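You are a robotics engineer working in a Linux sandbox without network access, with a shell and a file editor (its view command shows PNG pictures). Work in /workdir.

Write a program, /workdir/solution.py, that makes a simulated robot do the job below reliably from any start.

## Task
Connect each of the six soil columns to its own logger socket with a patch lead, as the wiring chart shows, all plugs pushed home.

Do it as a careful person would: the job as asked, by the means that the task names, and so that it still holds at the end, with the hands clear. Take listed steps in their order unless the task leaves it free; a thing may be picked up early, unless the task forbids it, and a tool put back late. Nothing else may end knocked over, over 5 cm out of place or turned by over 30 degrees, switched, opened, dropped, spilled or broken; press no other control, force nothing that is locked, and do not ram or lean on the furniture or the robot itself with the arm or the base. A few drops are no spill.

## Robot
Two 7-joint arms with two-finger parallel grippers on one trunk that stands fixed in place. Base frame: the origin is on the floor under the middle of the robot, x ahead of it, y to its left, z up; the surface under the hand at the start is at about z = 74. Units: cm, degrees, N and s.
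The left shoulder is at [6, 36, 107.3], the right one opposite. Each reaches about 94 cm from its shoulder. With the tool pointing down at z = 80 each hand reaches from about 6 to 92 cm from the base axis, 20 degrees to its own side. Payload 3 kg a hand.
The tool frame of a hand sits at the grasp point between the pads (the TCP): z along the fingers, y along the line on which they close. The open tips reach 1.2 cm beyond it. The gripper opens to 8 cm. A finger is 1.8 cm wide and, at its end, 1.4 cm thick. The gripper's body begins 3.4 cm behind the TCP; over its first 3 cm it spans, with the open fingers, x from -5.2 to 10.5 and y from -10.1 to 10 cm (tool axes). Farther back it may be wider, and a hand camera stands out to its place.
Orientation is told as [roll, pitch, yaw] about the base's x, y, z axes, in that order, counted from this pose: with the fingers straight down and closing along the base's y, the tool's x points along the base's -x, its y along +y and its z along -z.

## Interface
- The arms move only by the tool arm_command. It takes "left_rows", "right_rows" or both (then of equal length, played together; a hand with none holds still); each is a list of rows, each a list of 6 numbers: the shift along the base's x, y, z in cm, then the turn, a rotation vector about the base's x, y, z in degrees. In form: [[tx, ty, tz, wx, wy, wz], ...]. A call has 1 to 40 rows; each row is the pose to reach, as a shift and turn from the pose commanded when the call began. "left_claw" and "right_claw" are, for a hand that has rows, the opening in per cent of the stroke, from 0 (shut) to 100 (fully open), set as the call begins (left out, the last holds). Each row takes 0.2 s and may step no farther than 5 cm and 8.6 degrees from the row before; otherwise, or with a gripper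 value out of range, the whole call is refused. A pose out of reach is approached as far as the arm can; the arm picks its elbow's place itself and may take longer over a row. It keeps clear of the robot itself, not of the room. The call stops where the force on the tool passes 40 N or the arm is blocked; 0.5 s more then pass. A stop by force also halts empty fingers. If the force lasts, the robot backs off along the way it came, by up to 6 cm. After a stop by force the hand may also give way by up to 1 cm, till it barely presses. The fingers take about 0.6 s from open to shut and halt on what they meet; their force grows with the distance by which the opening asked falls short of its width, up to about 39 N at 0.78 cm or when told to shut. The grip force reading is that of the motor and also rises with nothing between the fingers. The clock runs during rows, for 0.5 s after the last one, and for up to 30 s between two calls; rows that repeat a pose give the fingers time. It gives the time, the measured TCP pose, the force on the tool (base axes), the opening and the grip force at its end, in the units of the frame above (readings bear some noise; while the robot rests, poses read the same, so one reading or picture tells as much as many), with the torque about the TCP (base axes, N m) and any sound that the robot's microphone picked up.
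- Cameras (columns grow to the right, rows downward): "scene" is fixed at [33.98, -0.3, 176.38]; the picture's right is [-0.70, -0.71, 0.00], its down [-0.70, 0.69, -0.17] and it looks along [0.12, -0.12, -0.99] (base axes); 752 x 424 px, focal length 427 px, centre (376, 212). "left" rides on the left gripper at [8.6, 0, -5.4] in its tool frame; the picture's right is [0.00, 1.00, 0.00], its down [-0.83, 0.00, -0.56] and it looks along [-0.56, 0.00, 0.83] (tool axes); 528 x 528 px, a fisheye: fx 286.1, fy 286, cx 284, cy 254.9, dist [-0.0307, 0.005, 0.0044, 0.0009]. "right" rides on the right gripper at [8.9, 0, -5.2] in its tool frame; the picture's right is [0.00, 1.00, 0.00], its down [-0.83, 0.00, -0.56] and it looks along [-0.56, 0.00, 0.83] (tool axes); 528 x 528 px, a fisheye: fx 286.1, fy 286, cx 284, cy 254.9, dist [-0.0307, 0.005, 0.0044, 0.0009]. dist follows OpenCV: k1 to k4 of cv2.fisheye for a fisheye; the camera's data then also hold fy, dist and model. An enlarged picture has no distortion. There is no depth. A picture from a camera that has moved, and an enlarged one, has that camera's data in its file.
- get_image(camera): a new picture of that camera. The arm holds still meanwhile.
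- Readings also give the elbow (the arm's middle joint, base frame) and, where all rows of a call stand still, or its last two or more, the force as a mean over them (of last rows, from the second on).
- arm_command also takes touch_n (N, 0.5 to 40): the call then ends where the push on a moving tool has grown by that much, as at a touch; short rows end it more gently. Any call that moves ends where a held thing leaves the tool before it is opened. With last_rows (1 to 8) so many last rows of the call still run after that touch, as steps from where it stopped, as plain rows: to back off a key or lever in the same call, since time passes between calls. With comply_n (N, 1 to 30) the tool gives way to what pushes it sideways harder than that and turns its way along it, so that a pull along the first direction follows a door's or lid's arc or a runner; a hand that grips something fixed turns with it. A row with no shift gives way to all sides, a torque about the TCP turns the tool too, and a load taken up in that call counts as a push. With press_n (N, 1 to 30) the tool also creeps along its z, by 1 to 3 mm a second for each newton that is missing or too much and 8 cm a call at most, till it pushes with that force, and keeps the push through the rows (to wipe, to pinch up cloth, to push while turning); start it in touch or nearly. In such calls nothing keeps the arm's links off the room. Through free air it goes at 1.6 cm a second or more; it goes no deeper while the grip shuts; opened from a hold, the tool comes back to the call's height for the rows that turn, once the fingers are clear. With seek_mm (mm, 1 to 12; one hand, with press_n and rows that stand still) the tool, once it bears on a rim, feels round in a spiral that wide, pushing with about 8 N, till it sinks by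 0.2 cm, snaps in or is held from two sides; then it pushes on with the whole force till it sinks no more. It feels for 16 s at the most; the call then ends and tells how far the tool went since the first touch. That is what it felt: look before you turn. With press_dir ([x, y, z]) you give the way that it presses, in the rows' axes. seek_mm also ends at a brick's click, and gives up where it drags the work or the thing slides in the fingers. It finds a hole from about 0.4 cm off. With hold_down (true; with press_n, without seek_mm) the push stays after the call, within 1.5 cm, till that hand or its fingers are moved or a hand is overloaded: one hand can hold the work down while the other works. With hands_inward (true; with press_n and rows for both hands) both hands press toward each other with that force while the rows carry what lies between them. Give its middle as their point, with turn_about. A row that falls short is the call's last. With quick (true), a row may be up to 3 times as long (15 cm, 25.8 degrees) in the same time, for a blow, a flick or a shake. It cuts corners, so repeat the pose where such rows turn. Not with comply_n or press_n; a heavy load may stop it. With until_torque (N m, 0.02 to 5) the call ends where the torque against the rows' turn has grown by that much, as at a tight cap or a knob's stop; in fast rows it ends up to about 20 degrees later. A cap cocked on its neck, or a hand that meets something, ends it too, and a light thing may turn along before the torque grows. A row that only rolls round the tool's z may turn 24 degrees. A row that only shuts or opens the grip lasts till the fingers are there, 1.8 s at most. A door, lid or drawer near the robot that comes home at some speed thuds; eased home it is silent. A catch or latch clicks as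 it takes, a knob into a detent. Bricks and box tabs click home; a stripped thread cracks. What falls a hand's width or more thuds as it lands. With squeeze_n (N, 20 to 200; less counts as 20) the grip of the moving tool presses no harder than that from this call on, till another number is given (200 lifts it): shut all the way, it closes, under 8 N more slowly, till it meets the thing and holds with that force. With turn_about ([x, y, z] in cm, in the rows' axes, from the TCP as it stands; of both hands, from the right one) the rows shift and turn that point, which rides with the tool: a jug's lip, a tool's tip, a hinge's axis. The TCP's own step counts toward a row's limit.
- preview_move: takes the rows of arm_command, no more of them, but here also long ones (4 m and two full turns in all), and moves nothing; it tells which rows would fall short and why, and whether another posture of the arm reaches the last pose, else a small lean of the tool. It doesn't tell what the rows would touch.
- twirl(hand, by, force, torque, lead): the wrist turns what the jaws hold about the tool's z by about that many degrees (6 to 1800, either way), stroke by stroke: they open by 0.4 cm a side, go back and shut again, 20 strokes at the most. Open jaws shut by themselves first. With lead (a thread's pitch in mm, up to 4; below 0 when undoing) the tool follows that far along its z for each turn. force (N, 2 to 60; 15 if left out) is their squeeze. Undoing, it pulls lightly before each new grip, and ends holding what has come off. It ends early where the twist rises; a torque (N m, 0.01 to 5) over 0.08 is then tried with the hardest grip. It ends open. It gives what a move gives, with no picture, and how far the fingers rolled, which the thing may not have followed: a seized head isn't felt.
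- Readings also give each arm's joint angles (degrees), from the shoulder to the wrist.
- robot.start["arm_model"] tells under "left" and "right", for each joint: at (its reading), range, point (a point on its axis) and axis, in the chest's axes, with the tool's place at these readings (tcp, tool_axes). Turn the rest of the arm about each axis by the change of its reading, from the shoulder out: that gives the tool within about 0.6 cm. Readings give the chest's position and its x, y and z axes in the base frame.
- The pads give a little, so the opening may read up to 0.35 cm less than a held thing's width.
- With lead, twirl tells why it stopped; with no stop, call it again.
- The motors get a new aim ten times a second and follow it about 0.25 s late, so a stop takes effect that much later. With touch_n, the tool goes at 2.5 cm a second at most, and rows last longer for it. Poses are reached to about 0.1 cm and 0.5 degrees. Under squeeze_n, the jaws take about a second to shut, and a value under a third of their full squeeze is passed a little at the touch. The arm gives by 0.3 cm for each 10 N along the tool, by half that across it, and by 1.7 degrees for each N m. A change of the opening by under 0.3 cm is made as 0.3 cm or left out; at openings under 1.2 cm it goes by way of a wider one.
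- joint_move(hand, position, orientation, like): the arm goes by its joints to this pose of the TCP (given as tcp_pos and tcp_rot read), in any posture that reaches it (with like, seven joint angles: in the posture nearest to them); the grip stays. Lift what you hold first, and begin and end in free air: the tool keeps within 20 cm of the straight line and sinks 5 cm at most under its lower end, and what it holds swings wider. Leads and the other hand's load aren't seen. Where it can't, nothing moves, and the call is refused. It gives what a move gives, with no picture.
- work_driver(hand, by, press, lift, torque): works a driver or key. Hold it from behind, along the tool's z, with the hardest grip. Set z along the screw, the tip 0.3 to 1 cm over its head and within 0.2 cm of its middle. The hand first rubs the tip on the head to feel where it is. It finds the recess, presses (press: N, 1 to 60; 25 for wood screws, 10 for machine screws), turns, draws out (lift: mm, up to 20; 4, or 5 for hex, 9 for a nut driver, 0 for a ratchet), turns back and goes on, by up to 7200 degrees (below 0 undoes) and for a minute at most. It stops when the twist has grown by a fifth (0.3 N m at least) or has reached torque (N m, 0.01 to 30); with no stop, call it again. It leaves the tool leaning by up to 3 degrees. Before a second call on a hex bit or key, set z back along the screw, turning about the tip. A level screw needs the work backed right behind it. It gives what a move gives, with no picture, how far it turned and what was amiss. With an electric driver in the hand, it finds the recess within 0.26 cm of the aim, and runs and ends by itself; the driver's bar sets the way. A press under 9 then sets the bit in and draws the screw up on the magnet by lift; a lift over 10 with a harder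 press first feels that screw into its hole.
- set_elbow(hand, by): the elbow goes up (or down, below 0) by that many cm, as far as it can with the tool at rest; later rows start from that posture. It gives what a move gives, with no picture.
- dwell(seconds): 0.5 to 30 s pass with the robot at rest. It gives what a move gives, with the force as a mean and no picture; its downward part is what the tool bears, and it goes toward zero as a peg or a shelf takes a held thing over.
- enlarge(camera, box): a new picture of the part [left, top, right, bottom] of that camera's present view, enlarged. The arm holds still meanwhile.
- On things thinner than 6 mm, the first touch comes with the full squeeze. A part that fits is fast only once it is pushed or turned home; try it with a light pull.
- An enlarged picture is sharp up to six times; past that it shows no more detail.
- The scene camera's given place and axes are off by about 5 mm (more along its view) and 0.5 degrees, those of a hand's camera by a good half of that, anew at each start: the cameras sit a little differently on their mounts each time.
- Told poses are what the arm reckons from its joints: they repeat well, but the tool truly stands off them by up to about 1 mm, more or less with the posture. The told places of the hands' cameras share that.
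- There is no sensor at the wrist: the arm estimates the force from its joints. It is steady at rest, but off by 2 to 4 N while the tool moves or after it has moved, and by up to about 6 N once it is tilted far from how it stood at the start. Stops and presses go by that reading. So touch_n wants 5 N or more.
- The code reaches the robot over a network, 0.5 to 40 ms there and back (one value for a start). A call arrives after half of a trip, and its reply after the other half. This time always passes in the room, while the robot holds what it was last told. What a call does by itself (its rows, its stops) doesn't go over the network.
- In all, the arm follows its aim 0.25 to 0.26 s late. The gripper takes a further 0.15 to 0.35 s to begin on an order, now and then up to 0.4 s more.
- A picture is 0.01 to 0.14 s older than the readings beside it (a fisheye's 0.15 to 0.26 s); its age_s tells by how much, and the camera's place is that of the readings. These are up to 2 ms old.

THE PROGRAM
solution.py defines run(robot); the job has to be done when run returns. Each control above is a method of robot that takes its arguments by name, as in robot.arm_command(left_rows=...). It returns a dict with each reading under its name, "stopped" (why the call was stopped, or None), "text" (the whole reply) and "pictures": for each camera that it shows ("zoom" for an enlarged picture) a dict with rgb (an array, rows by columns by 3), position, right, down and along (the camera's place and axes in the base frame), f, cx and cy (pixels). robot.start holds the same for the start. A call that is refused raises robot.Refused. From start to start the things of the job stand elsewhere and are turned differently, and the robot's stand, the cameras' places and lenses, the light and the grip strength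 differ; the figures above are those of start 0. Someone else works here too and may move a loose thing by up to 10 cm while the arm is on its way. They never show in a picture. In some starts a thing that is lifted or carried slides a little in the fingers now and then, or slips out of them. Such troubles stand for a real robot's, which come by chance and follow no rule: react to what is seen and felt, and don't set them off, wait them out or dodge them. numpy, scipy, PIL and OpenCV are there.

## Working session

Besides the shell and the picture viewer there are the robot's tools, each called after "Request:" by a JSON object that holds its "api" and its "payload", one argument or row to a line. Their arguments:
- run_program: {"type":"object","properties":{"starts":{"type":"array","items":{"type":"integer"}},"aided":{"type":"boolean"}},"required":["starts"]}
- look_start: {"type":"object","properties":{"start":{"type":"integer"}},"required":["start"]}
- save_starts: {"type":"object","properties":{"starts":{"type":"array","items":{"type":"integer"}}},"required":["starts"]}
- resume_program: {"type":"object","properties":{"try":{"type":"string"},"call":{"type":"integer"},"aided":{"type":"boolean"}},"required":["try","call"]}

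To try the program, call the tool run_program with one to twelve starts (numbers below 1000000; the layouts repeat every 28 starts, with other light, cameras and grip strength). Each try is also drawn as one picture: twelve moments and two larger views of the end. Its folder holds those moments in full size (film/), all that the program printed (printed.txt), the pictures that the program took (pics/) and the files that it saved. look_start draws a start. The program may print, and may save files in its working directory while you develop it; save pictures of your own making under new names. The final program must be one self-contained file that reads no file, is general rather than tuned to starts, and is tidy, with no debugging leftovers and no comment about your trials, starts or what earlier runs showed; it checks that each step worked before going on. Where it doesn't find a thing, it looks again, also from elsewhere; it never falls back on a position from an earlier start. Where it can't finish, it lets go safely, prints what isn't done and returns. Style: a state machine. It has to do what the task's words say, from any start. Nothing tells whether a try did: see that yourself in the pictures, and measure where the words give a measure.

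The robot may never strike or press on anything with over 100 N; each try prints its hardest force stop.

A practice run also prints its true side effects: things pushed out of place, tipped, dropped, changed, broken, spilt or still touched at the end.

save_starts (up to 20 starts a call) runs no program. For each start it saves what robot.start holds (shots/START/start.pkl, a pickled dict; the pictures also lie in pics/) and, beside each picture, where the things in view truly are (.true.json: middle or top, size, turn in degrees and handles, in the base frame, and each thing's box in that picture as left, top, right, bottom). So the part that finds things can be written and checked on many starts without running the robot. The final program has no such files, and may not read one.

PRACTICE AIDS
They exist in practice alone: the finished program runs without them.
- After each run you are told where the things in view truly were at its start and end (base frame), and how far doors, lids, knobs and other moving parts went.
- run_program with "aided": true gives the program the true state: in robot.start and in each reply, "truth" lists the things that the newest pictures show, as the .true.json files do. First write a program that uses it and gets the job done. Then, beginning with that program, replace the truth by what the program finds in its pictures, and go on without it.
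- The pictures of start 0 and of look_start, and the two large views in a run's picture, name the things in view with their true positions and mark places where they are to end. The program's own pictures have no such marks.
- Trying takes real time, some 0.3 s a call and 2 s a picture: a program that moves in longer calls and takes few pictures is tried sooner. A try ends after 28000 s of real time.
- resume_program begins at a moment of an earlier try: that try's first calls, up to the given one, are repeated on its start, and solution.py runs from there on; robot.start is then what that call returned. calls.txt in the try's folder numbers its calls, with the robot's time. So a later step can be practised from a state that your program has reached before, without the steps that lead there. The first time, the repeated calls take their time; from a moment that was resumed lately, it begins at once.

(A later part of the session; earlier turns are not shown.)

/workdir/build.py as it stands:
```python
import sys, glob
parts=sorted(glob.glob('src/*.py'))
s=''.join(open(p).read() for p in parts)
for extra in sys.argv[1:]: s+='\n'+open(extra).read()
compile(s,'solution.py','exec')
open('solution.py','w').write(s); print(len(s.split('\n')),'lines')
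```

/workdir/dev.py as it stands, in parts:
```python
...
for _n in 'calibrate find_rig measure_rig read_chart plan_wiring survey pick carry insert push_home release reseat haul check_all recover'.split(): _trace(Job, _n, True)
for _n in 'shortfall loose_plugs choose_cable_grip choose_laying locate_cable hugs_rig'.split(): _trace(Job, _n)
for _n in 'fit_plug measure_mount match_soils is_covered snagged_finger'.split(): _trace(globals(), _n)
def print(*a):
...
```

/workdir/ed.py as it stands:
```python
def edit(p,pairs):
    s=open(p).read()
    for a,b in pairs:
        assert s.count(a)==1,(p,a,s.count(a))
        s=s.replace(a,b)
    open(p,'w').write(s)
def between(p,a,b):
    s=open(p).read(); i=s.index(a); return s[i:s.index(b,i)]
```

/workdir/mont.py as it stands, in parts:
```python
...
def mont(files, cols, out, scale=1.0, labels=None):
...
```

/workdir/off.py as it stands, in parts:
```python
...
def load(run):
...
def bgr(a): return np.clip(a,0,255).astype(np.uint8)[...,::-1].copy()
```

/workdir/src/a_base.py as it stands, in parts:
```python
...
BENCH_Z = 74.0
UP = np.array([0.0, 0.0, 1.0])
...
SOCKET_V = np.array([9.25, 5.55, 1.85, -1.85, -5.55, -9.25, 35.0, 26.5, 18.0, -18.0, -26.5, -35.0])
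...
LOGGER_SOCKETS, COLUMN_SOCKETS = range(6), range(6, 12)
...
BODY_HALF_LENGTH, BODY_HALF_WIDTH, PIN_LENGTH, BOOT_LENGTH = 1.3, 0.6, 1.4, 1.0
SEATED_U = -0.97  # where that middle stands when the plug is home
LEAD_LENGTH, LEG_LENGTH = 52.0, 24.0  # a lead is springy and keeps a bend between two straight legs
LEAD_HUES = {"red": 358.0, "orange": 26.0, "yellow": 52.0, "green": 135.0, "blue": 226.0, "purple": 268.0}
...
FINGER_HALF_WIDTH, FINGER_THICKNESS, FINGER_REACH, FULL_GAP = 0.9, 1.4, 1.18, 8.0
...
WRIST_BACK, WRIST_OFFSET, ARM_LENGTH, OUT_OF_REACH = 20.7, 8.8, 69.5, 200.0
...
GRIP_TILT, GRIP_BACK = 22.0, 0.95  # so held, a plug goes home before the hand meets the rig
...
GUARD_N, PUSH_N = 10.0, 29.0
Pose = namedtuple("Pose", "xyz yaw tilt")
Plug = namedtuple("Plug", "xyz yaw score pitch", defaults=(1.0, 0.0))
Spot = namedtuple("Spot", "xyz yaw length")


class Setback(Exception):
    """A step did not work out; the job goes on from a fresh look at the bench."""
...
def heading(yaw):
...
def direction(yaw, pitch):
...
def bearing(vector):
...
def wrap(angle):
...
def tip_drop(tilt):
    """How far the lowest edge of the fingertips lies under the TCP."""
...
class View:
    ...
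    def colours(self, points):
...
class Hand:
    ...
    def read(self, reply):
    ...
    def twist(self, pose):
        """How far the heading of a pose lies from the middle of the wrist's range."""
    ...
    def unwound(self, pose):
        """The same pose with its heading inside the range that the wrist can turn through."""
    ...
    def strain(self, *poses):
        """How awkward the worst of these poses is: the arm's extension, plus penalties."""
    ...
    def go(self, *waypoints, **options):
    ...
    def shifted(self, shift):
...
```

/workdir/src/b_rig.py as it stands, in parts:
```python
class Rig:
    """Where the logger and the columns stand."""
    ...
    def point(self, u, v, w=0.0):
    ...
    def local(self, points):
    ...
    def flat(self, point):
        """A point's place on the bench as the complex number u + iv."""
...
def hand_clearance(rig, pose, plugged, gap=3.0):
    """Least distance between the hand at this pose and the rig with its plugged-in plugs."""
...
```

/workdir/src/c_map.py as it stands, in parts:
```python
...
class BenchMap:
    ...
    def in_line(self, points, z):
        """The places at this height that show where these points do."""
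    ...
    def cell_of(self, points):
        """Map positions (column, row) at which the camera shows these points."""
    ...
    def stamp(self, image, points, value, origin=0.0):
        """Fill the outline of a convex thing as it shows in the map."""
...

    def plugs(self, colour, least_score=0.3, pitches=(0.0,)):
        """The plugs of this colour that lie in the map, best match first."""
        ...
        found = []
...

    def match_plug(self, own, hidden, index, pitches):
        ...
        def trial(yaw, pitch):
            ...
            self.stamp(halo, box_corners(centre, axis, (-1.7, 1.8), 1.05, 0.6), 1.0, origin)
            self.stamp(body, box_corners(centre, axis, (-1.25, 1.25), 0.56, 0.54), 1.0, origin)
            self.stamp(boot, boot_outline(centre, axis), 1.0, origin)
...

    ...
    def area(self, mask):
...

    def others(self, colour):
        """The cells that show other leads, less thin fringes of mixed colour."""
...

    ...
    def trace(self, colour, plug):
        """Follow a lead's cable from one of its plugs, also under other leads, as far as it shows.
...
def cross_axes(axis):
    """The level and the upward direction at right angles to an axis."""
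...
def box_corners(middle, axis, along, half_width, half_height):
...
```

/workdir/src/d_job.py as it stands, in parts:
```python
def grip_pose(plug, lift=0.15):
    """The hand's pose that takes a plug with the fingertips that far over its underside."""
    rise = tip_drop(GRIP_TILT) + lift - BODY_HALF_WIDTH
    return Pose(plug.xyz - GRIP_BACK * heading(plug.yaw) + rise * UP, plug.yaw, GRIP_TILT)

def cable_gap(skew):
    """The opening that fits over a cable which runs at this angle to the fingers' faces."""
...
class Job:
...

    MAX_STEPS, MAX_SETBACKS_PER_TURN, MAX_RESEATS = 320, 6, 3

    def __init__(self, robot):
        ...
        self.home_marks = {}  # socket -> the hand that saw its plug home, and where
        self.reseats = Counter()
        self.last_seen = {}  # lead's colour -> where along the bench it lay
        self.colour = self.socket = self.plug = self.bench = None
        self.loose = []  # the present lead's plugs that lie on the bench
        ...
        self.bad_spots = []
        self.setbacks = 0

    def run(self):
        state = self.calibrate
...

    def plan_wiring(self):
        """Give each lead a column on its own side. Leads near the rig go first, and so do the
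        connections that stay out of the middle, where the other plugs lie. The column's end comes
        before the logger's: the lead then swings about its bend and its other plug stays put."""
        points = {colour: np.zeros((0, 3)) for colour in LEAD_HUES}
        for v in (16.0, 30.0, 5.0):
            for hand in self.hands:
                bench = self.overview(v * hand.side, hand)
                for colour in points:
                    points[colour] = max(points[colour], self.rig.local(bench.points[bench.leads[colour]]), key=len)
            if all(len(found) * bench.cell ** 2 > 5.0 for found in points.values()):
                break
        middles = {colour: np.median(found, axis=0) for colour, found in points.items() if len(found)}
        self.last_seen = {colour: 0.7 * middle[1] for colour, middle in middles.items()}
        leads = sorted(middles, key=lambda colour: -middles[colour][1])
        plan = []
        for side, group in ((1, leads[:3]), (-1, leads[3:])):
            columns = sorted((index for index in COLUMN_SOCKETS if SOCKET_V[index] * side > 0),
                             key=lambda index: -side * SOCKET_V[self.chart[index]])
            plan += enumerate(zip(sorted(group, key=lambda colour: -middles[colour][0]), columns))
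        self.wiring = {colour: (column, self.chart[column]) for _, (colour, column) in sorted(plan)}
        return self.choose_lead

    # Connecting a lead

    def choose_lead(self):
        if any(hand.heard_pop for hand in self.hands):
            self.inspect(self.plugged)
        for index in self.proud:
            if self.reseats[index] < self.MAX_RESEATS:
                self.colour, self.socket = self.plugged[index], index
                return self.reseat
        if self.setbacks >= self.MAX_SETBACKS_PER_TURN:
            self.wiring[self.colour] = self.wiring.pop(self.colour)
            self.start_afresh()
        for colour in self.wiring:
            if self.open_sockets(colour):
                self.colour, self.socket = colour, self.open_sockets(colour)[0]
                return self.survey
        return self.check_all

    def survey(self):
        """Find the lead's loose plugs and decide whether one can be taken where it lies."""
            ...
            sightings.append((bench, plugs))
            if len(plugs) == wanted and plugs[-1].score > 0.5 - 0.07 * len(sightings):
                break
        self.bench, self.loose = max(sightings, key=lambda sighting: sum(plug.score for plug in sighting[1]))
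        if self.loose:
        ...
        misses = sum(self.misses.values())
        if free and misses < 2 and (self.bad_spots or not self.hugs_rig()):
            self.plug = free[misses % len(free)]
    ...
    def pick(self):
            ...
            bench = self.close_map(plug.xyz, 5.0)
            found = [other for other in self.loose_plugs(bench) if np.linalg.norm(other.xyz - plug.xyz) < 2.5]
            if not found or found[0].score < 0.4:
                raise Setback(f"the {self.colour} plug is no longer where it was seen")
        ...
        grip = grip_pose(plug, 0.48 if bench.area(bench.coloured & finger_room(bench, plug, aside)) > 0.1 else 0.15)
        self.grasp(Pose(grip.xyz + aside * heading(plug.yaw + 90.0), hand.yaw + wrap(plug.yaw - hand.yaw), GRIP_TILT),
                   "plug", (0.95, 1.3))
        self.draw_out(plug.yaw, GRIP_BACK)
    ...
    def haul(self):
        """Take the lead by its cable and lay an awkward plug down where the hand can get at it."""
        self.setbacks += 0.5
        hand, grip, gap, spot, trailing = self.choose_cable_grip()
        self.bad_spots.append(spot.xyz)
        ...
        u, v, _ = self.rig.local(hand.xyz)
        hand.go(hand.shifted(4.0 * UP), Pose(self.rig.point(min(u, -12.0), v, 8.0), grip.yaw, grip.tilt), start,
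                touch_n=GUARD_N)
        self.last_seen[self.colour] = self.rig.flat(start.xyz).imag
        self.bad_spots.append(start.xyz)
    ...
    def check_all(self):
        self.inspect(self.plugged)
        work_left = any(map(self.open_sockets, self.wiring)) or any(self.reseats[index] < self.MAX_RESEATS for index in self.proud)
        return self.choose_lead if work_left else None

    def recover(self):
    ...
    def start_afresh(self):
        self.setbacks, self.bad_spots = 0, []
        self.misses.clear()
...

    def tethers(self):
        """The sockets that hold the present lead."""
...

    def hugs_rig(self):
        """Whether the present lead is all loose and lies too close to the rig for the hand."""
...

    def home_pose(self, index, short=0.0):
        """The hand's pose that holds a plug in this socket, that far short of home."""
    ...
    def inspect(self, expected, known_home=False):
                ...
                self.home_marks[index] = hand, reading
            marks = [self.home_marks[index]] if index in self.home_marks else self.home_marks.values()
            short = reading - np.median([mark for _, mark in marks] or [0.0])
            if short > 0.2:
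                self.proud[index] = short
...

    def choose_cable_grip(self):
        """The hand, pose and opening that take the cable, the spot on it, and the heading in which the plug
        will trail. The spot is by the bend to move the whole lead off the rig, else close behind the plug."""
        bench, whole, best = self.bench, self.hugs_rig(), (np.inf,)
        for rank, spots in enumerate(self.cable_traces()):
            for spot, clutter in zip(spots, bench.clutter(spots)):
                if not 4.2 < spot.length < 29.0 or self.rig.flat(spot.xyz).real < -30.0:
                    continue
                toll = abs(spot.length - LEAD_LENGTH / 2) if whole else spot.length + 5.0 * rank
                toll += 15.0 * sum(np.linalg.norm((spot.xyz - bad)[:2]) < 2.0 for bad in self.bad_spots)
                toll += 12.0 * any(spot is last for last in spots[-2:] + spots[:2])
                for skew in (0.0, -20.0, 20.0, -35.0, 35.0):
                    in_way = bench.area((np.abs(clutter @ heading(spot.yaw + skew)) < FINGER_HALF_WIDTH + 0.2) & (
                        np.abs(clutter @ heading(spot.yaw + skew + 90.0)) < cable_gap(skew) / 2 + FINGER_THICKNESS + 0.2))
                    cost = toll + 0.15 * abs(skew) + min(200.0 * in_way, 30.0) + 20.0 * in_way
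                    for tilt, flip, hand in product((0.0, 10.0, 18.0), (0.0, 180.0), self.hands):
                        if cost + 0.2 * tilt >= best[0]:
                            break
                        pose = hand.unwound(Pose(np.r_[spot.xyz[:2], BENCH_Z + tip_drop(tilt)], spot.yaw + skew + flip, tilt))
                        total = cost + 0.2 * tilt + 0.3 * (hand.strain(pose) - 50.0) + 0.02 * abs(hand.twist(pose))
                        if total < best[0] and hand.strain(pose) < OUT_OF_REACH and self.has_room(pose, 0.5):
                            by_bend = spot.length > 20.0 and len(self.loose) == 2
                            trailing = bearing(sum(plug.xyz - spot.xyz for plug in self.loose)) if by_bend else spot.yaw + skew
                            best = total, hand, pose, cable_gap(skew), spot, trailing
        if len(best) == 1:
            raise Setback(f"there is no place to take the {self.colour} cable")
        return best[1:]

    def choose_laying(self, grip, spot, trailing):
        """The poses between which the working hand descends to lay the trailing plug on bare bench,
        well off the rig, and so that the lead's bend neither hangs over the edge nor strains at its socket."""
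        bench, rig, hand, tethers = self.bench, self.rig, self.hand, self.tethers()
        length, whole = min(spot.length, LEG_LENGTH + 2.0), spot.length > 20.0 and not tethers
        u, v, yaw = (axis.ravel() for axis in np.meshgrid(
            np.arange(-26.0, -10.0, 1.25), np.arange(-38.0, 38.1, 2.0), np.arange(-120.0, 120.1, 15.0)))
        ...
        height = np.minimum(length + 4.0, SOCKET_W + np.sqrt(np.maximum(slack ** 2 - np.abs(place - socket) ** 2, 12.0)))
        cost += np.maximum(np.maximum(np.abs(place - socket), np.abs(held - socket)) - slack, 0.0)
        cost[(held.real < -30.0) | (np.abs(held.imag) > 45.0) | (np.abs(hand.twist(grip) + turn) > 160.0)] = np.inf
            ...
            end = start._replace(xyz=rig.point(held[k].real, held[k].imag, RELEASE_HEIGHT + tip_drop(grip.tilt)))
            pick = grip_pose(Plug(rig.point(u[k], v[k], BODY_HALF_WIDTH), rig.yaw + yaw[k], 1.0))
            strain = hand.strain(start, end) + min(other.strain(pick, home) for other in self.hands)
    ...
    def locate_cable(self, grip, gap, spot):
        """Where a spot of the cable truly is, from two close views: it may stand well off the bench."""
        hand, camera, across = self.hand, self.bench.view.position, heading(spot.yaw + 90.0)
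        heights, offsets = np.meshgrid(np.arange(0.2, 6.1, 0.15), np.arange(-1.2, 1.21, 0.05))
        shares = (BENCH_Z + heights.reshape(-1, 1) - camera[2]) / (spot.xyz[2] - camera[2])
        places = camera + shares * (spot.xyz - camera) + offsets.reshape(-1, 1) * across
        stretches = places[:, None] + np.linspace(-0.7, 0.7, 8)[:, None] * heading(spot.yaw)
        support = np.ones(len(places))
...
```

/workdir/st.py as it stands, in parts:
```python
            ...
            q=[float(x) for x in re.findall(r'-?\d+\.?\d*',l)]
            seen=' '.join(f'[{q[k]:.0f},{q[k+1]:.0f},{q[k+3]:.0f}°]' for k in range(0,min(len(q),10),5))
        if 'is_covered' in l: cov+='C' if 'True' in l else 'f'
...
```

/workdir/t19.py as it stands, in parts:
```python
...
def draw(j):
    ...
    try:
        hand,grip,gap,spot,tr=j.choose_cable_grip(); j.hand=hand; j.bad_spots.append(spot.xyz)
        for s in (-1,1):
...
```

```bash
cd /workdir && python3 - <<'E'
from ed import *
edit('src/a_base.py',[('LEAD_LENGTH, LEG_LENGTH =','PLUG_PITCHES = (0.0, -14.0, -22.0, -30.0, -40.0)  # at which a plug may rest on the bench\nLEAD_LENGTH, LEG_LENGTH ='),
('Spot = namedtuple("Spot", "xyz yaw length")','Spot = namedtuple("Spot", "xyz yaw length")\nCableGrip = namedtuple("CableGrip", "hand pose gap spot trailing")')])
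p='src/d_job.py'
edit(p,[
(between(p,'    rise = tip_drop(GRIP_TILT) + lift','def cable_gap'),'''    axis, rise = direction(plug.yaw, plug.pitch), tip_drop(GRIP_TILT) + lift - BODY_HALF_WIDTH
    return Pose(plug.xyz - GRIP_BACK * axis + rise * cross_axes(axis)[1], plug.yaw, GRIP_TILT + plug.pitch)


'''),
('MAX_STEPS, MAX_SETBACKS_PER_TURN, MAX_RESEATS = 320, 6, 3','MAX_STEPS, MAX_TURNS, MAX_SETBACKS_PER_TURN, MAX_RESEATS = 400, 3, 6, 3'),
('''        self.reseats = Counter()
''','''        self.reseats = Counter()
        self.lost_turns = Counter()  # lead's colour -> how often it was put off
'''),
('''        self.setbacks = 0

    def run''','''        self.setbacks = self.hauls = 0

    def run'''),
(between(p,'    def plan_wiring(','    # Connecting a lead'),'''    def plan_wiring(self):
        """Give each lead a column on its own side of the bench, and put the work in order.

        A connected lead bows out over the bench, so the side whose plugs reach into the middle goes first,
        and the shortest connection, which bows out farthest, goes last. The column's end comes before
        the logger's: the lead then swings about its bend and its other plug stays put.
        """
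        maps, plugs = {}, {colour: [] for colour in LEAD_HUES}
        for v in (16.0, 30.0, 5.0):
            for hand in self.hands:
                bench = self.overview(v * hand.side, hand)
                for colour in LEAD_HUES:
                    found = bench.plugs(colour)[:2]
                    if total_score(found) > total_score(plugs[colour]):
                        maps[colour], plugs[colour] = bench, found
            if all(total_score(found) > 1.0 for found in plugs.values()):
                break
        for colour in LEAD_HUES:
            self.last_seen[colour] = self.rig.local(maps[colour].middle(colour))[1] if colour in maps else 0.0
        leads = sorted(LEAD_HUES, key=self.last_seen.get)
        sides = {1: leads[3:], -1: leads[:3]}
        for side in sorted(sides, key=lambda side: min((side * self.rig.flat(plug.xyz).imag for colour in sides[side]
                                                        for plug in plugs[colour]), default=0.0)):
            inner, middle, outer = sorted((index for index in COLUMN_SOCKETS if SOCKET_V[index] * side > 0),
                                          key=lambda index: side * SOCKET_V[index])
            for colour, column in zip(self.order_leads(sides[side], maps, plugs, inner), (inner, outer, middle)):
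                self.wiring[colour] = column, self.chart[column]
        self.last_seen = {colour: 0.7 * v for colour, v in self.last_seen.items()}
        return self.choose_lead

    def order_leads(self, colours, maps, plugs, first_socket):
        """From the rig outward, and upper leads before those under them. A lead that has to be moved off
        the rig waits, if it can, until the next one has made room for it."""
        seen = [colour for colour in colours if colour in maps]
        queue = sorted(seen, key=lambda colour: -max(self.rig.flat(plug.xyz).real for plug in plugs[colour]))
        if queue and self.hugs_rig(plugs[queue[0]]):
            bends = [spot for spot in maps[queue[0]].trace(queue[0], plugs[queue[0]][0]) if abs(spot.length - LEAD_LENGTH / 2) < 1.0]
            if any(hand_clearance(self.rig, cable_pose(spot, self.rig.yaw, 18.0), [first_socket]) > 0.7 for spot in bends):
                queue[:2] = queue[1::-1]
        cover = {colour: maps[colour].crossings(colour, plugs[colour]) for colour in queue}
        order = []
        while queue:
            order.append(min(queue, key=lambda colour: any(len(cover[colour][other]) > len(cover[other][colour]) + 2
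                                                           for other in queue)))
            queue.remove(order[-1])
        return order + [colour for colour in colours if colour not in maps]

'''),
('''def cable_gap(skew):''','''def cable_pose(spot, yaw, tilt):
    """The hand's pose that takes a cable with the fingertips on the bench."""
    return Pose(np.r_[spot.xyz[:2], BENCH_Z + tip_drop(tilt)], yaw, tilt)


def total_score(plugs):
    return sum(plug.score for plug in plugs)


def cable_gap(skew):'''),
(between(p,'        for index in self.proud:\n            if self.reseats','    def survey('),'''        for index in self.to_reseat():
            self.colour, self.socket = self.plugged[index], index
            return self.reseat
        if self.setbacks >= self.MAX_SETBACKS_PER_TURN:
            self.wiring[self.colour] = self.wiring.pop(self.colour)
            self.lost_turns[self.colour] += 1
            self.start_afresh()
        for colour in self.to_connect():
            self.colour, self.socket = colour, self.open_sockets(colour)[0]
            return self.survey
        return self.check_all

'''),
('plugs[-1].score > 0.5 - 0.07 * len(sightings)','plugs[-1].score > 0.55 - 0.07 * len(sightings)'),
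('key=lambda sighting: sum(plug.score for plug in sighting[1]))','key=lambda sighting: total_score(sighting[1]))'),
('if free and misses < 2 and (self.bad_spots or not self.hugs_rig()):','if free and misses < 2 and (self.hauls or not self.is_hemmed_in()):'),
('for other in self.loose_plugs(bench) if np','for other in self.loose_plugs(bench, pitches=PLUG_PITCHES) if np'),
('found[0].score < 0.4:','found[0].score < 0.45:'),
('''hand.yaw + wrap(plug.yaw - hand.yaw), GRIP_TILT),
                   "plug"''','''hand.yaw + wrap(plug.yaw - hand.yaw), grip.tilt),
                   "plug"'''),
('''        """Take the lead by its cable and lay an awkward plug down where the hand can get at it."""
        self.setbacks += 0.5
''','''        """Take the lead by its cable and lay an awkward plug, or both, down where the hand can get at it."""
        self.setbacks += 0.5
        self.hauls += 1
'''),
('''        hand.go(hand.shifted(4.0 * UP), Pose(self.rig.point(min(u, -12.0), v, 8.0), grip.yaw, grip.tilt), start,
                touch_n=GUARD_N)
''','''        heights = [8.0] if self.tethers() else [8.0, start.xyz[2] - BENCH_Z]
        hand.go(hand.shifted(4.0 * UP), *(Pose(self.rig.point(min(u, -12.0), v, w), grip.yaw, grip.tilt) for w in heights),
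                start, touch_n=GUARD_N)
'''),
('''        work_left = any(map(self.open_sockets, self.wiring)) or any(self.reseats[index] < self.MAX_RESEATS for index in self.proud)
        return self.choose_lead if work_left else None
''','''        return self.choose_lead if self.to_connect() or self.to_reseat() else None
'''),
('self.setbacks, self.bad_spots = 0, []','self.setbacks, self.hauls, self.bad_spots = 0, 0, []'),
('''    def tethers(self):''','''    def to_connect(self):
        return [colour for colour in self.wiring if self.open_sockets(colour) and self.lost_turns[colour] < self.MAX_TURNS]

    def to_reseat(self):
        return [index for index in self.proud if self.reseats[index] < self.MAX_RESEATS]

    def tethers(self):'''),
(between(p,'    def hugs_rig(','    def home_pose('),'''    def hugs_rig(self, plugs):
        return any(self.rig.flat(plug.xyz).real > -12.0 and not self.has_room(grip_pose(plug), 0.5) for plug in plugs)

    def is_hemmed_in(self):
        """Whether the present lead is all loose and lies too close to the rig for the hand, or deep under
        a connected lead, round which a carried plug would wind it."""
        if self.tethers():
            return False
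        crossings = self.bench.crossings(self.colour, self.loose)
        return self.hugs_rig(self.loose) or any(np.count_nonzero(crossings[colour][:, 0] > -18.5) > 2
                                                for colour in self.plugged.values())

'''),
('''            marks = [self.home_marks[index]] if index in self.home_marks else self.home_marks.values()
            short = reading - np.median([mark for _, mark in marks] or [0.0])
''','''            usual = np.median([mark for _, mark in self.home_marks.values()] or [0.0])
            short = reading - max(usual, self.home_marks.get(index, (hand, usual))[1])
'''),
(between(p,'    def choose_cable_grip(','    def choose_laying('),'''    def choose_cable_grip(self):
        """Where and how to take the cable: at the very tip of its bend, which moves the whole lead and keeps
        its plugs apart, or else close behind one plug."""
        bench, hemmed_in, best_cost, best = self.bench, self.is_hemmed_in(), np.inf, None
        for rank, spots in enumerate(self.cable_traces()):
            for spot, clutter in zip(spots, bench.clutter(self.colour, spots)):
                if not 4.2 < spot.length < 30.0 or self.rig.flat(spot.xyz).real < -30.0:
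                    continue
                by_bend = spot.length > 20.0 and len(self.loose) == 2
                toll = 15.0 * sum(np.linalg.norm((spot.xyz - bad)[:2]) < 2.0 for bad in self.bad_spots)
                toll += 12.0 * any(spot is last for last in spots[-2:] + spots[:2])
                for skew in (0.0, -20.0, 20.0, -35.0, 35.0):
                    yaw = spot.yaw + skew
                    if by_bend:
                        trailing = bearing(sum(plug.xyz - spot.xyz for plug in self.loose))
                        cost = (0.15 * abs(abs(wrap(yaw - trailing)) - 95.0) + 0.3 * abs(spot.length - LEAD_LENGTH / 2)
                                + 5.0 * (self.hauls - 1))
                    else:
                        trailing, cost = yaw, spot.length + 5.0 * rank + 10.0 * hemmed_in
                    in_way = bench.area((np.abs(clutter @ heading(yaw)) < FINGER_HALF_WIDTH + 0.2) & (
                        np.abs(clutter @ heading(yaw + 90.0)) < cable_gap(skew) / 2 + FINGER_THICKNESS + 0.2))
                    cost += toll + 0.15 * abs(skew) + min(200.0 * in_way, 30.0) + 20.0 * in_way
                    for tilt, flip, hand in product((0.0, 10.0, 18.0), (0.0, 180.0), self.hands):
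                        if cost + 0.2 * tilt >= best_cost:
                            break
                        pose = hand.unwound(cable_pose(spot, yaw + flip, tilt))
                        total = cost + 0.2 * tilt + 0.3 * (hand.strain(pose) - 50.0) + 0.02 * abs(hand.twist(pose))
                        if total < best_cost and hand.strain(pose) < OUT_OF_REACH and self.has_room(pose, 0.5):
                            best_cost, best = total, CableGrip(hand, pose, cable_gap(skew), spot, trailing)
        if best is None:
            raise Setback(f"there is no place to take the {self.colour} cable")
        return best

'''),
('''        cost += np.maximum(np.maximum(np.abs(place - socket)''','''        cost += 0.3 * np.maximum(length + 3.0 - height, 0.0)
        cost += np.maximum(np.maximum(np.abs(place - socket)'''),
('rig.yaw + yaw[k], 1.0))','rig.yaw + yaw[k]))'),
('''        shares = (BENCH_Z + heights.reshape(-1, 1) - camera[2]) / (spot.xyz[2] - camera[2])
        places = camera + shares * (spot.xyz - camera) + offsets.reshape(-1, 1) * across
''','''        places = self.bench.in_line(spot.xyz, BENCH_Z + heights.reshape(-1, 1)) + offsets.reshape(-1, 1) * across
'''),
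('hand, camera, across = self.hand, self.bench.view.position, heading','hand, across = self.hand, heading'),
])
edit('src/c_map.py',[('''    def others(self, colour):''','''    def middle(self, colour):
        return np.median(self.points[self.leads[colour]], axis=0)

    def others(self, colour):''')])
edit('dev.py',[('locate_cable hugs_rig','locate_cable is_hemmed_in order_leads')])
edit('st.py',[('range(0,min(len(q),10),5)','range(0,min(len(q),12),6)')])
E
cat > t26.py <<'E'
from t19 import *
F=pickle.load(open('first.pkl','rb'))
for k in sorted(F):
    j=Job(FakeRobot); j.rig=Rig(*F[k][0]['note']['rig']); j.chart=dict(zip(COLUMN_SOCKETS,(2,0,4,1,5,3)))
    B=[bench_of(p) for p in F[k]]; calls=[]
    def ov(v,hand): calls.append(v); return B[hand.side<0]
    j.overview=ov; j.plan_wiring()
    sc=[[round(x.score,2) for x in B[c in('orange','blue','yellow')].plugs(c,least_score=0.2)] for c in LEAD_HUES]
    print(k,len(calls),' '.join(f'{c[:2]}{w[0]}' for c,w in j.wiring.items()),'min true',min(s[1] if len(s)>1 else 0 for s in sc),'max false',max(s[2] if len(s)>2 else 0 for s in sc))
E
python3 t26.py
```

```text
0 2 pu8 gr6 re7 bl9 or11 ye10 min true 0.51 max false 0
1 2 bl9 or11 ye10 pu8 gr6 re7 min true 0.5 max false 0
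2 6 bl9 or11 ye10 pu8 gr6 re7 min true 0.41 max false 0
3 6 gr8 pu6 re7 or9 bl11 ye10 min true 0.41 max false 0
4 6 bl9 or11 ye10 pu8 gr6 re7 min true 0.4 max false 0
5 2 gr8 pu6 re7 bl9 or11 ye10 min true 0.47 max false 0
6 2 bl9 or11 ye10 re8 pu6 gr7 min true 0.48 max false 0.44
7 6 bl9 or11 ye10 pu8 gr6 re7 min true 0.44 max false 0
8 2 pu8 gr6 re7 bl9 or11 ye10 min true 0.48 max false 0
9 2 pu8 gr6 re7 bl9 or11 ye10 min true 0.51 max false 0
10 2 or9 bl11 ye10 gr8 pu6 re7 min true 0.48 max false 0
11 2 bl9 or11 ye10 gr8 pu6 re7 min true 0.55 max false 0
12 2 pu8 gr6 re7 bl9 or11 ye10 min true 0.55 max false 0
13 6 gr8 pu6 re7 bl9 or11 ye10 min true 0.44 max false 0.33
14 6 or9 bl11 ye10 pu8 gr6 re7 min true 0.42 max false 0
15 2 ye9 or11 bl10 pu8 gr6 re7 min true 0.54 max false 0
16 2 pu8 gr6 re7 or9 ye11 bl10 min true 0.52 max false 0
17 2 gr8 pu6 re7 bl9 or11 ye10 min true 0.47 max false 0
18 2 ye9 or11 bl10 pu8 gr6 re7 min true 0.46 max false 0
19 2 or9 bl11 ye10 pu8 gr6 re7 min true 0.56 max false 0
20 2 pu8 gr6 re7 bl9 or11 ye10 min true 0.53 max false 0
21 2 or9 bl11 ye10 pu8 gr6 re7 min true 0.36 max false 0
22 2 bl9 or11 ye10 pu8 gr6 re7 min true 0.53 max false 0
23 6 bl9 or11 ye10 pu8 gr6 re7 min true 0.45 max false 0
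24 2 gr8 pu6 re7 bl9 or11 ye10 min true 0.5 max false 0
25 2 pu8 re6 gr7 bl9 or11 ye10 min true 0.56 max false 0
```

```bash
cd /workdir && cat > t27.py <<'E'
from t15 import *
F=pickle.load(open('first.pkl','rb'))
old={}; exec(''.join(open(f'src_old3/{n}.py').read() for n in ('a_base','b_rig','c_map')),old)
S={c:[] for c in LEAD_HUES}; low=[]
for k in sorted(F):
    B=[bench_of(p) for p in F[k]]
    for c in LEAD_HUES:
        b=B[c in('orange','blue','yellow')]; o=old['BenchMap'].__new__(old['BenchMap']); vars(o).update(vars(b))
        n=b.plugs(c)[:2]; m=o.plugs(c)[:2]
        for x in n:
            y=min(m,key=lambda y:np.linalg.norm(y.xyz-x.xyz)); S[c].append((x.score,y.score,abs(wrap(x.yaw-y.yaw))))
            if x.score<0.46: low.append((k,c,b,x))
for c in S: print(c,np.round(np.percentile(S[c],[0,10,50,100],axis=0).T,2).tolist())
ims=[];names=[]
for k,c,b,x in low[:12]:
    im=bgr(b.view.colours(b.points)*1.2); m=np.full_like(im,200); m[b.leads[c]]=(0,200,0); m[b.dark]=0
    q=b.cell_of(x.xyz).astype(int); ims.append(np.vstack([cv2.resize(np.pad(a,((30,30),(30,30),(0,0)))[q[1]:q[1]+60,q[0]:q[0]+60],None,fx=3,fy=3,interpolation=cv2.INTER_NEAREST) for a in (im,m)])); names.append(f'{k} {x.score:.2f}')
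mont(ims,8,'v/a.png',1.0,names)
E
python3 t27.py
```

```text
red [[0.51, 0.68, 0.77, 0.86], [0.49, 0.64, 0.72, 0.83], [0.0, 0.0, 1.0, 5.0]]
orange [[0.49, 0.53, 0.61, 0.73], [0.47, 0.49, 0.56, 0.7], [0.0, 0.0, 2.0, 7.0]]
yellow [[0.47, 0.6, 0.72, 0.86], [0.45, 0.56, 0.68, 0.81], [0.0, 0.0, 1.0, 4.0]]
green [[0.63, 0.69, 0.8, 0.92], [0.57, 0.63, 0.74, 0.85], [0.0, 0.0, 1.0, 4.0]]
blue [[0.4, 0.45, 0.56, 0.76], [0.34, 0.41, 0.52, 0.71], [0.0, 0.0, 1.0, 161.0]]
purple [[0.36, 0.46, 0.54, 0.66], [0.33, 0.41, 0.5, 0.61], [0.0, 0.0, 2.0, 11.0]]
```

View /workdir/v/a.png

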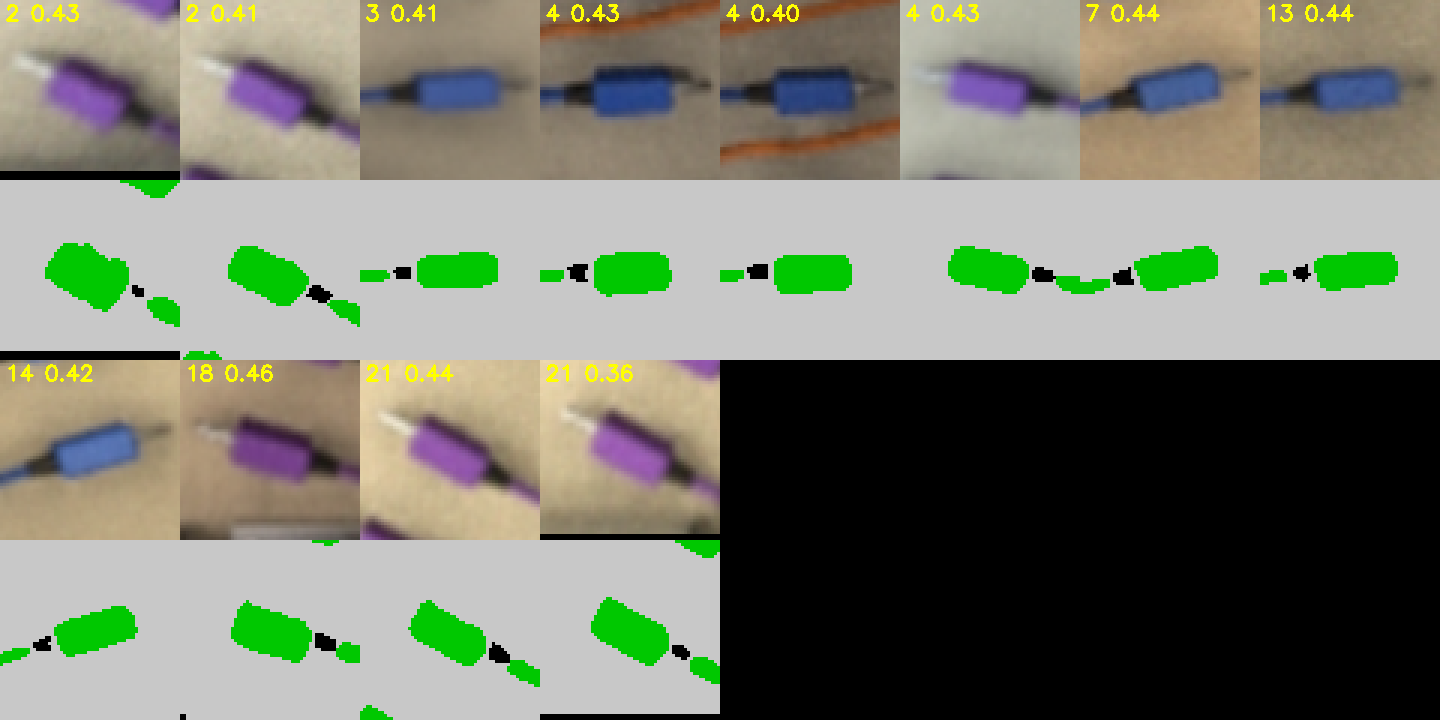

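```bash
cd /workdir && python3 - <<'E'
from ed import *
edit('src/c_map.py',[('self.stamp(body, box_corners(centre, axis, (-1.25, 1.25), 0.56, 0.54), 1.0, origin)','self.stamp(body, box_corners(centre, axis, (-1.25, 1.25), 0.58 - self.cell / 2, 0.58 - self.cell), 1.0, origin)')])
E
sed -i 's/if x.score<0.46: low/if abs(wrap(x.yaw-y.yaw))>20: print(k,c,x,y)\n            if x.score<0.46: low/' t27.py; python3 t27.py;  python3 t24.py 016_start43 | cut -c1-100 | awk 'NR%3==1 || /longer/'
```

```text
6 blue Plug(xyz=array([ 60.5713427 , -21.42544099,  74.6       ]), yaw=np.float64(77.0), score=0.584908664226532, pitch=0.0) Plug(xyz=array([ 60.37090736, -21.22587728,  74.6       ]), yaw=np.float64(-85.0), score=0.47087758779525757)
red [[0.53, 0.76, 0.82, 0.9], [0.49, 0.64, 0.72, 0.83], [0.0, 0.0, 1.0, 3.0]]
orange [[0.57, 0.62, 0.69, 0.79], [0.47, 0.49, 0.56, 0.7], [0.0, 0.0, 2.0, 9.0]]
yellow [[0.49, 0.68, 0.76, 0.9], [0.45, 0.56, 0.68, 0.81], [0.0, 0.0, 1.5, 6.0]]
green [[0.71, 0.78, 0.84, 0.93], [0.57, 0.63, 0.74, 0.85], [0.0, 0.0, 1.0, 3.0]]
blue [[0.48, 0.51, 0.63, 0.81], [0.34, 0.41, 0.52, 0.71], [0.0, 0.0, 1.5, 162.0]]
purple [[0.45, 0.54, 0.62, 0.76], [0.33, 0.41, 0.5, 0.61], [0.0, 0.0, 2.0, 11.0]]
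43 44 or [0.3 y3 p0 s0.93] [0.3 y3 p0 s0.93] fit_plug ([-0.12, 0.09, 4.97], 0.59) 1.3
43 105 or [0.4 y1 p0 s0.90] [0.4 y1 p0 s0.90] !! SETBACK the fingers met something on the way down 0
43 190 pu [0.6 y-3 p0 s0.90] [0.6 y-3 p0 s0.90] fit_plug ([-0.34, 0.14, 3.68], 0.57) 1.3
43 244 gr [0.1 y-2 p0 s0.89] [0.1 y-2 p0 s0.89] fit_plug ([0.13, 0.08, 1.39], 0.63) 1.9
43 301 ye [0.4 y-0 p0 s0.85] [0.4 y-0 p0 s0.85] fit_plug ([-0.16, -0.18, 5.21], 0.67) 1.3
43 367 bl [0.2 y0 p0 s0.90] [0.2 y0 p0 s0.90] fit_plug ([-0.2, 0.21, 0.99], 0.60) 1.3
43 390 re [0.4 y1 p0 s0.38] [-0.7 y-0 p-24 s0.74] !! SETBACK the red plug is no longer where it was 
43 420 re [1.2 y-5 p0 s0.36] [-0.1 y-2 p-24 s0.74] !! SETBACK the red plug is no longer where it was
43 429 re [1.1 y-1 p0 s0.37] [-0.1 y1 p-24 s0.75] !! SETBACK the red plug is no longer where it was 
```

```bash
cd /workdir && cat > t28.py <<'E'
from t19 import *
for d in sys.argv[1:]:
    T=[];Fa=[]
    for p in load('runs/'+d):
        if not p['tag'].startswith('overview<survey'): continue
        j=Job(FakeRobot); n=p['note']; j.rig=Rig(*n['rig']); j.colour=n['colour']; j.plugged=dict(n['plugged'])
        pl=j.loose_plugs(bench_of(p),least_score=0.2); w=2-len(j.tethers())
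        T+=[(round(x.score,2),p['n']) for x in pl[:w]]; Fa+=[(round(x.score,2),p['n']) for x in pl[w:]]
    print(d,'true',sorted(T)[:4],'false',sorted(Fa)[::-1][:3])
E
(python3 t28.py 016_start4{2,3,4,5,6,7} > o1 &  python3 t28.py 016_start{48,49,50,51,53} > o2; wait; cat o1 o2)
```

```text
016_start42 true [(0.6, 185), (0.62, 84), (0.66, 28), (0.67, 28)] false [(0.29, 206), (0.26, 288)]
016_start43 true [(0.69, 28), (0.69, 172), (0.7, 28), (0.74, 172)] false [(0.23, 417), (0.22, 436), (0.22, 426)]
016_start44 true [(0.58, 119), (0.59, 221), (0.61, 178), (0.63, 28)] false [(0.34, 56)]
016_start45 true [(0.65, 28), (0.65, 28), (0.66, 86), (0.67, 86)] false [(0.22, 338), (0.21, 321)]
016_start46 true [(0.6, 88), (0.61, 88), (0.64, 147), (0.7, 28)] false []
016_start47 true [(0.36, 238), (0.47, 236), (0.5, 240), (0.55, 240)] false []
016_start48 true [(0.37, 238), (0.4, 240), (0.42, 236), (0.48, 42)] false [(0.4, 154), (0.23, 359), (0.2, 359)]
016_start49 true [(0.33, 67), (0.37, 69), (0.42, 30), (0.44, 32)] false []
016_start50 true [(0.22, 376), (0.27, 392), (0.43, 374), (0.44, 378)] false [(0.35, 500), (0.34, 507), (0.32, 498)]
016_start51 true [(0.39, 322), (0.52, 105), (0.54, 108), (0.55, 87)] false [(0.21, 179), (0.21, 163)]
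016_start53 true [(0.23, 436), (0.31, 129), (0.48, 753), (0.65, 247)] false [(0.56, 115), (0.53, 173), (0.41, 131)]
```

```bash
cd /workdir && sed -i 's/hand,grip,gap,spot,tr=j.choose_cable_grip()/j.hauls=1; hand,grip,gap,spot,tr=j.choose_cable_grip()/' t19.py && python3 t19.py 3 016_start43 016_start44 016_start51 016_start52 016_start53
```

```text
(no output)
```

View /workdir/v/a.png

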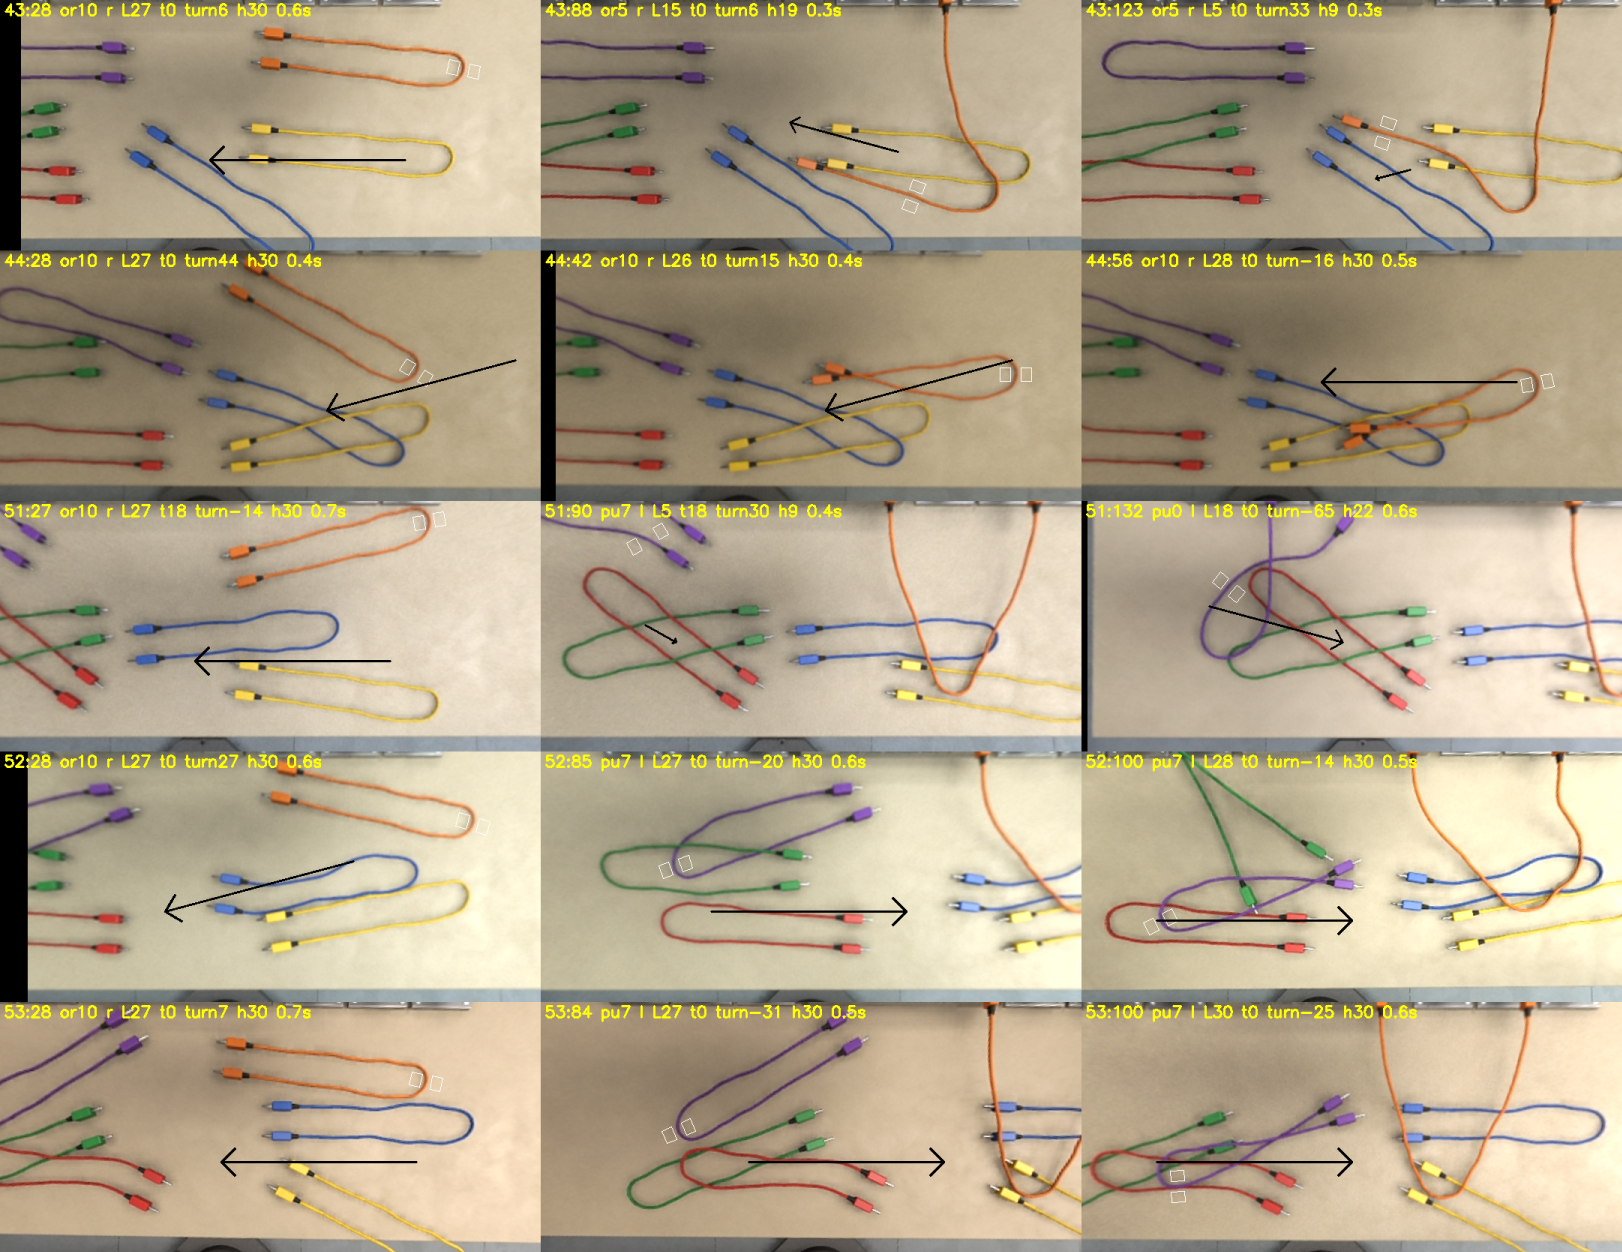

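```bash
cd /workdir && sed -i 's/least_score=0.3, /least_score=0.33, /' src/c_map.py && python3 build.py dev.py && python3 -m pyflakes solution.py 2>&1 | head
```

```text
1496 lines
python3.13: No module named pyflakes
```

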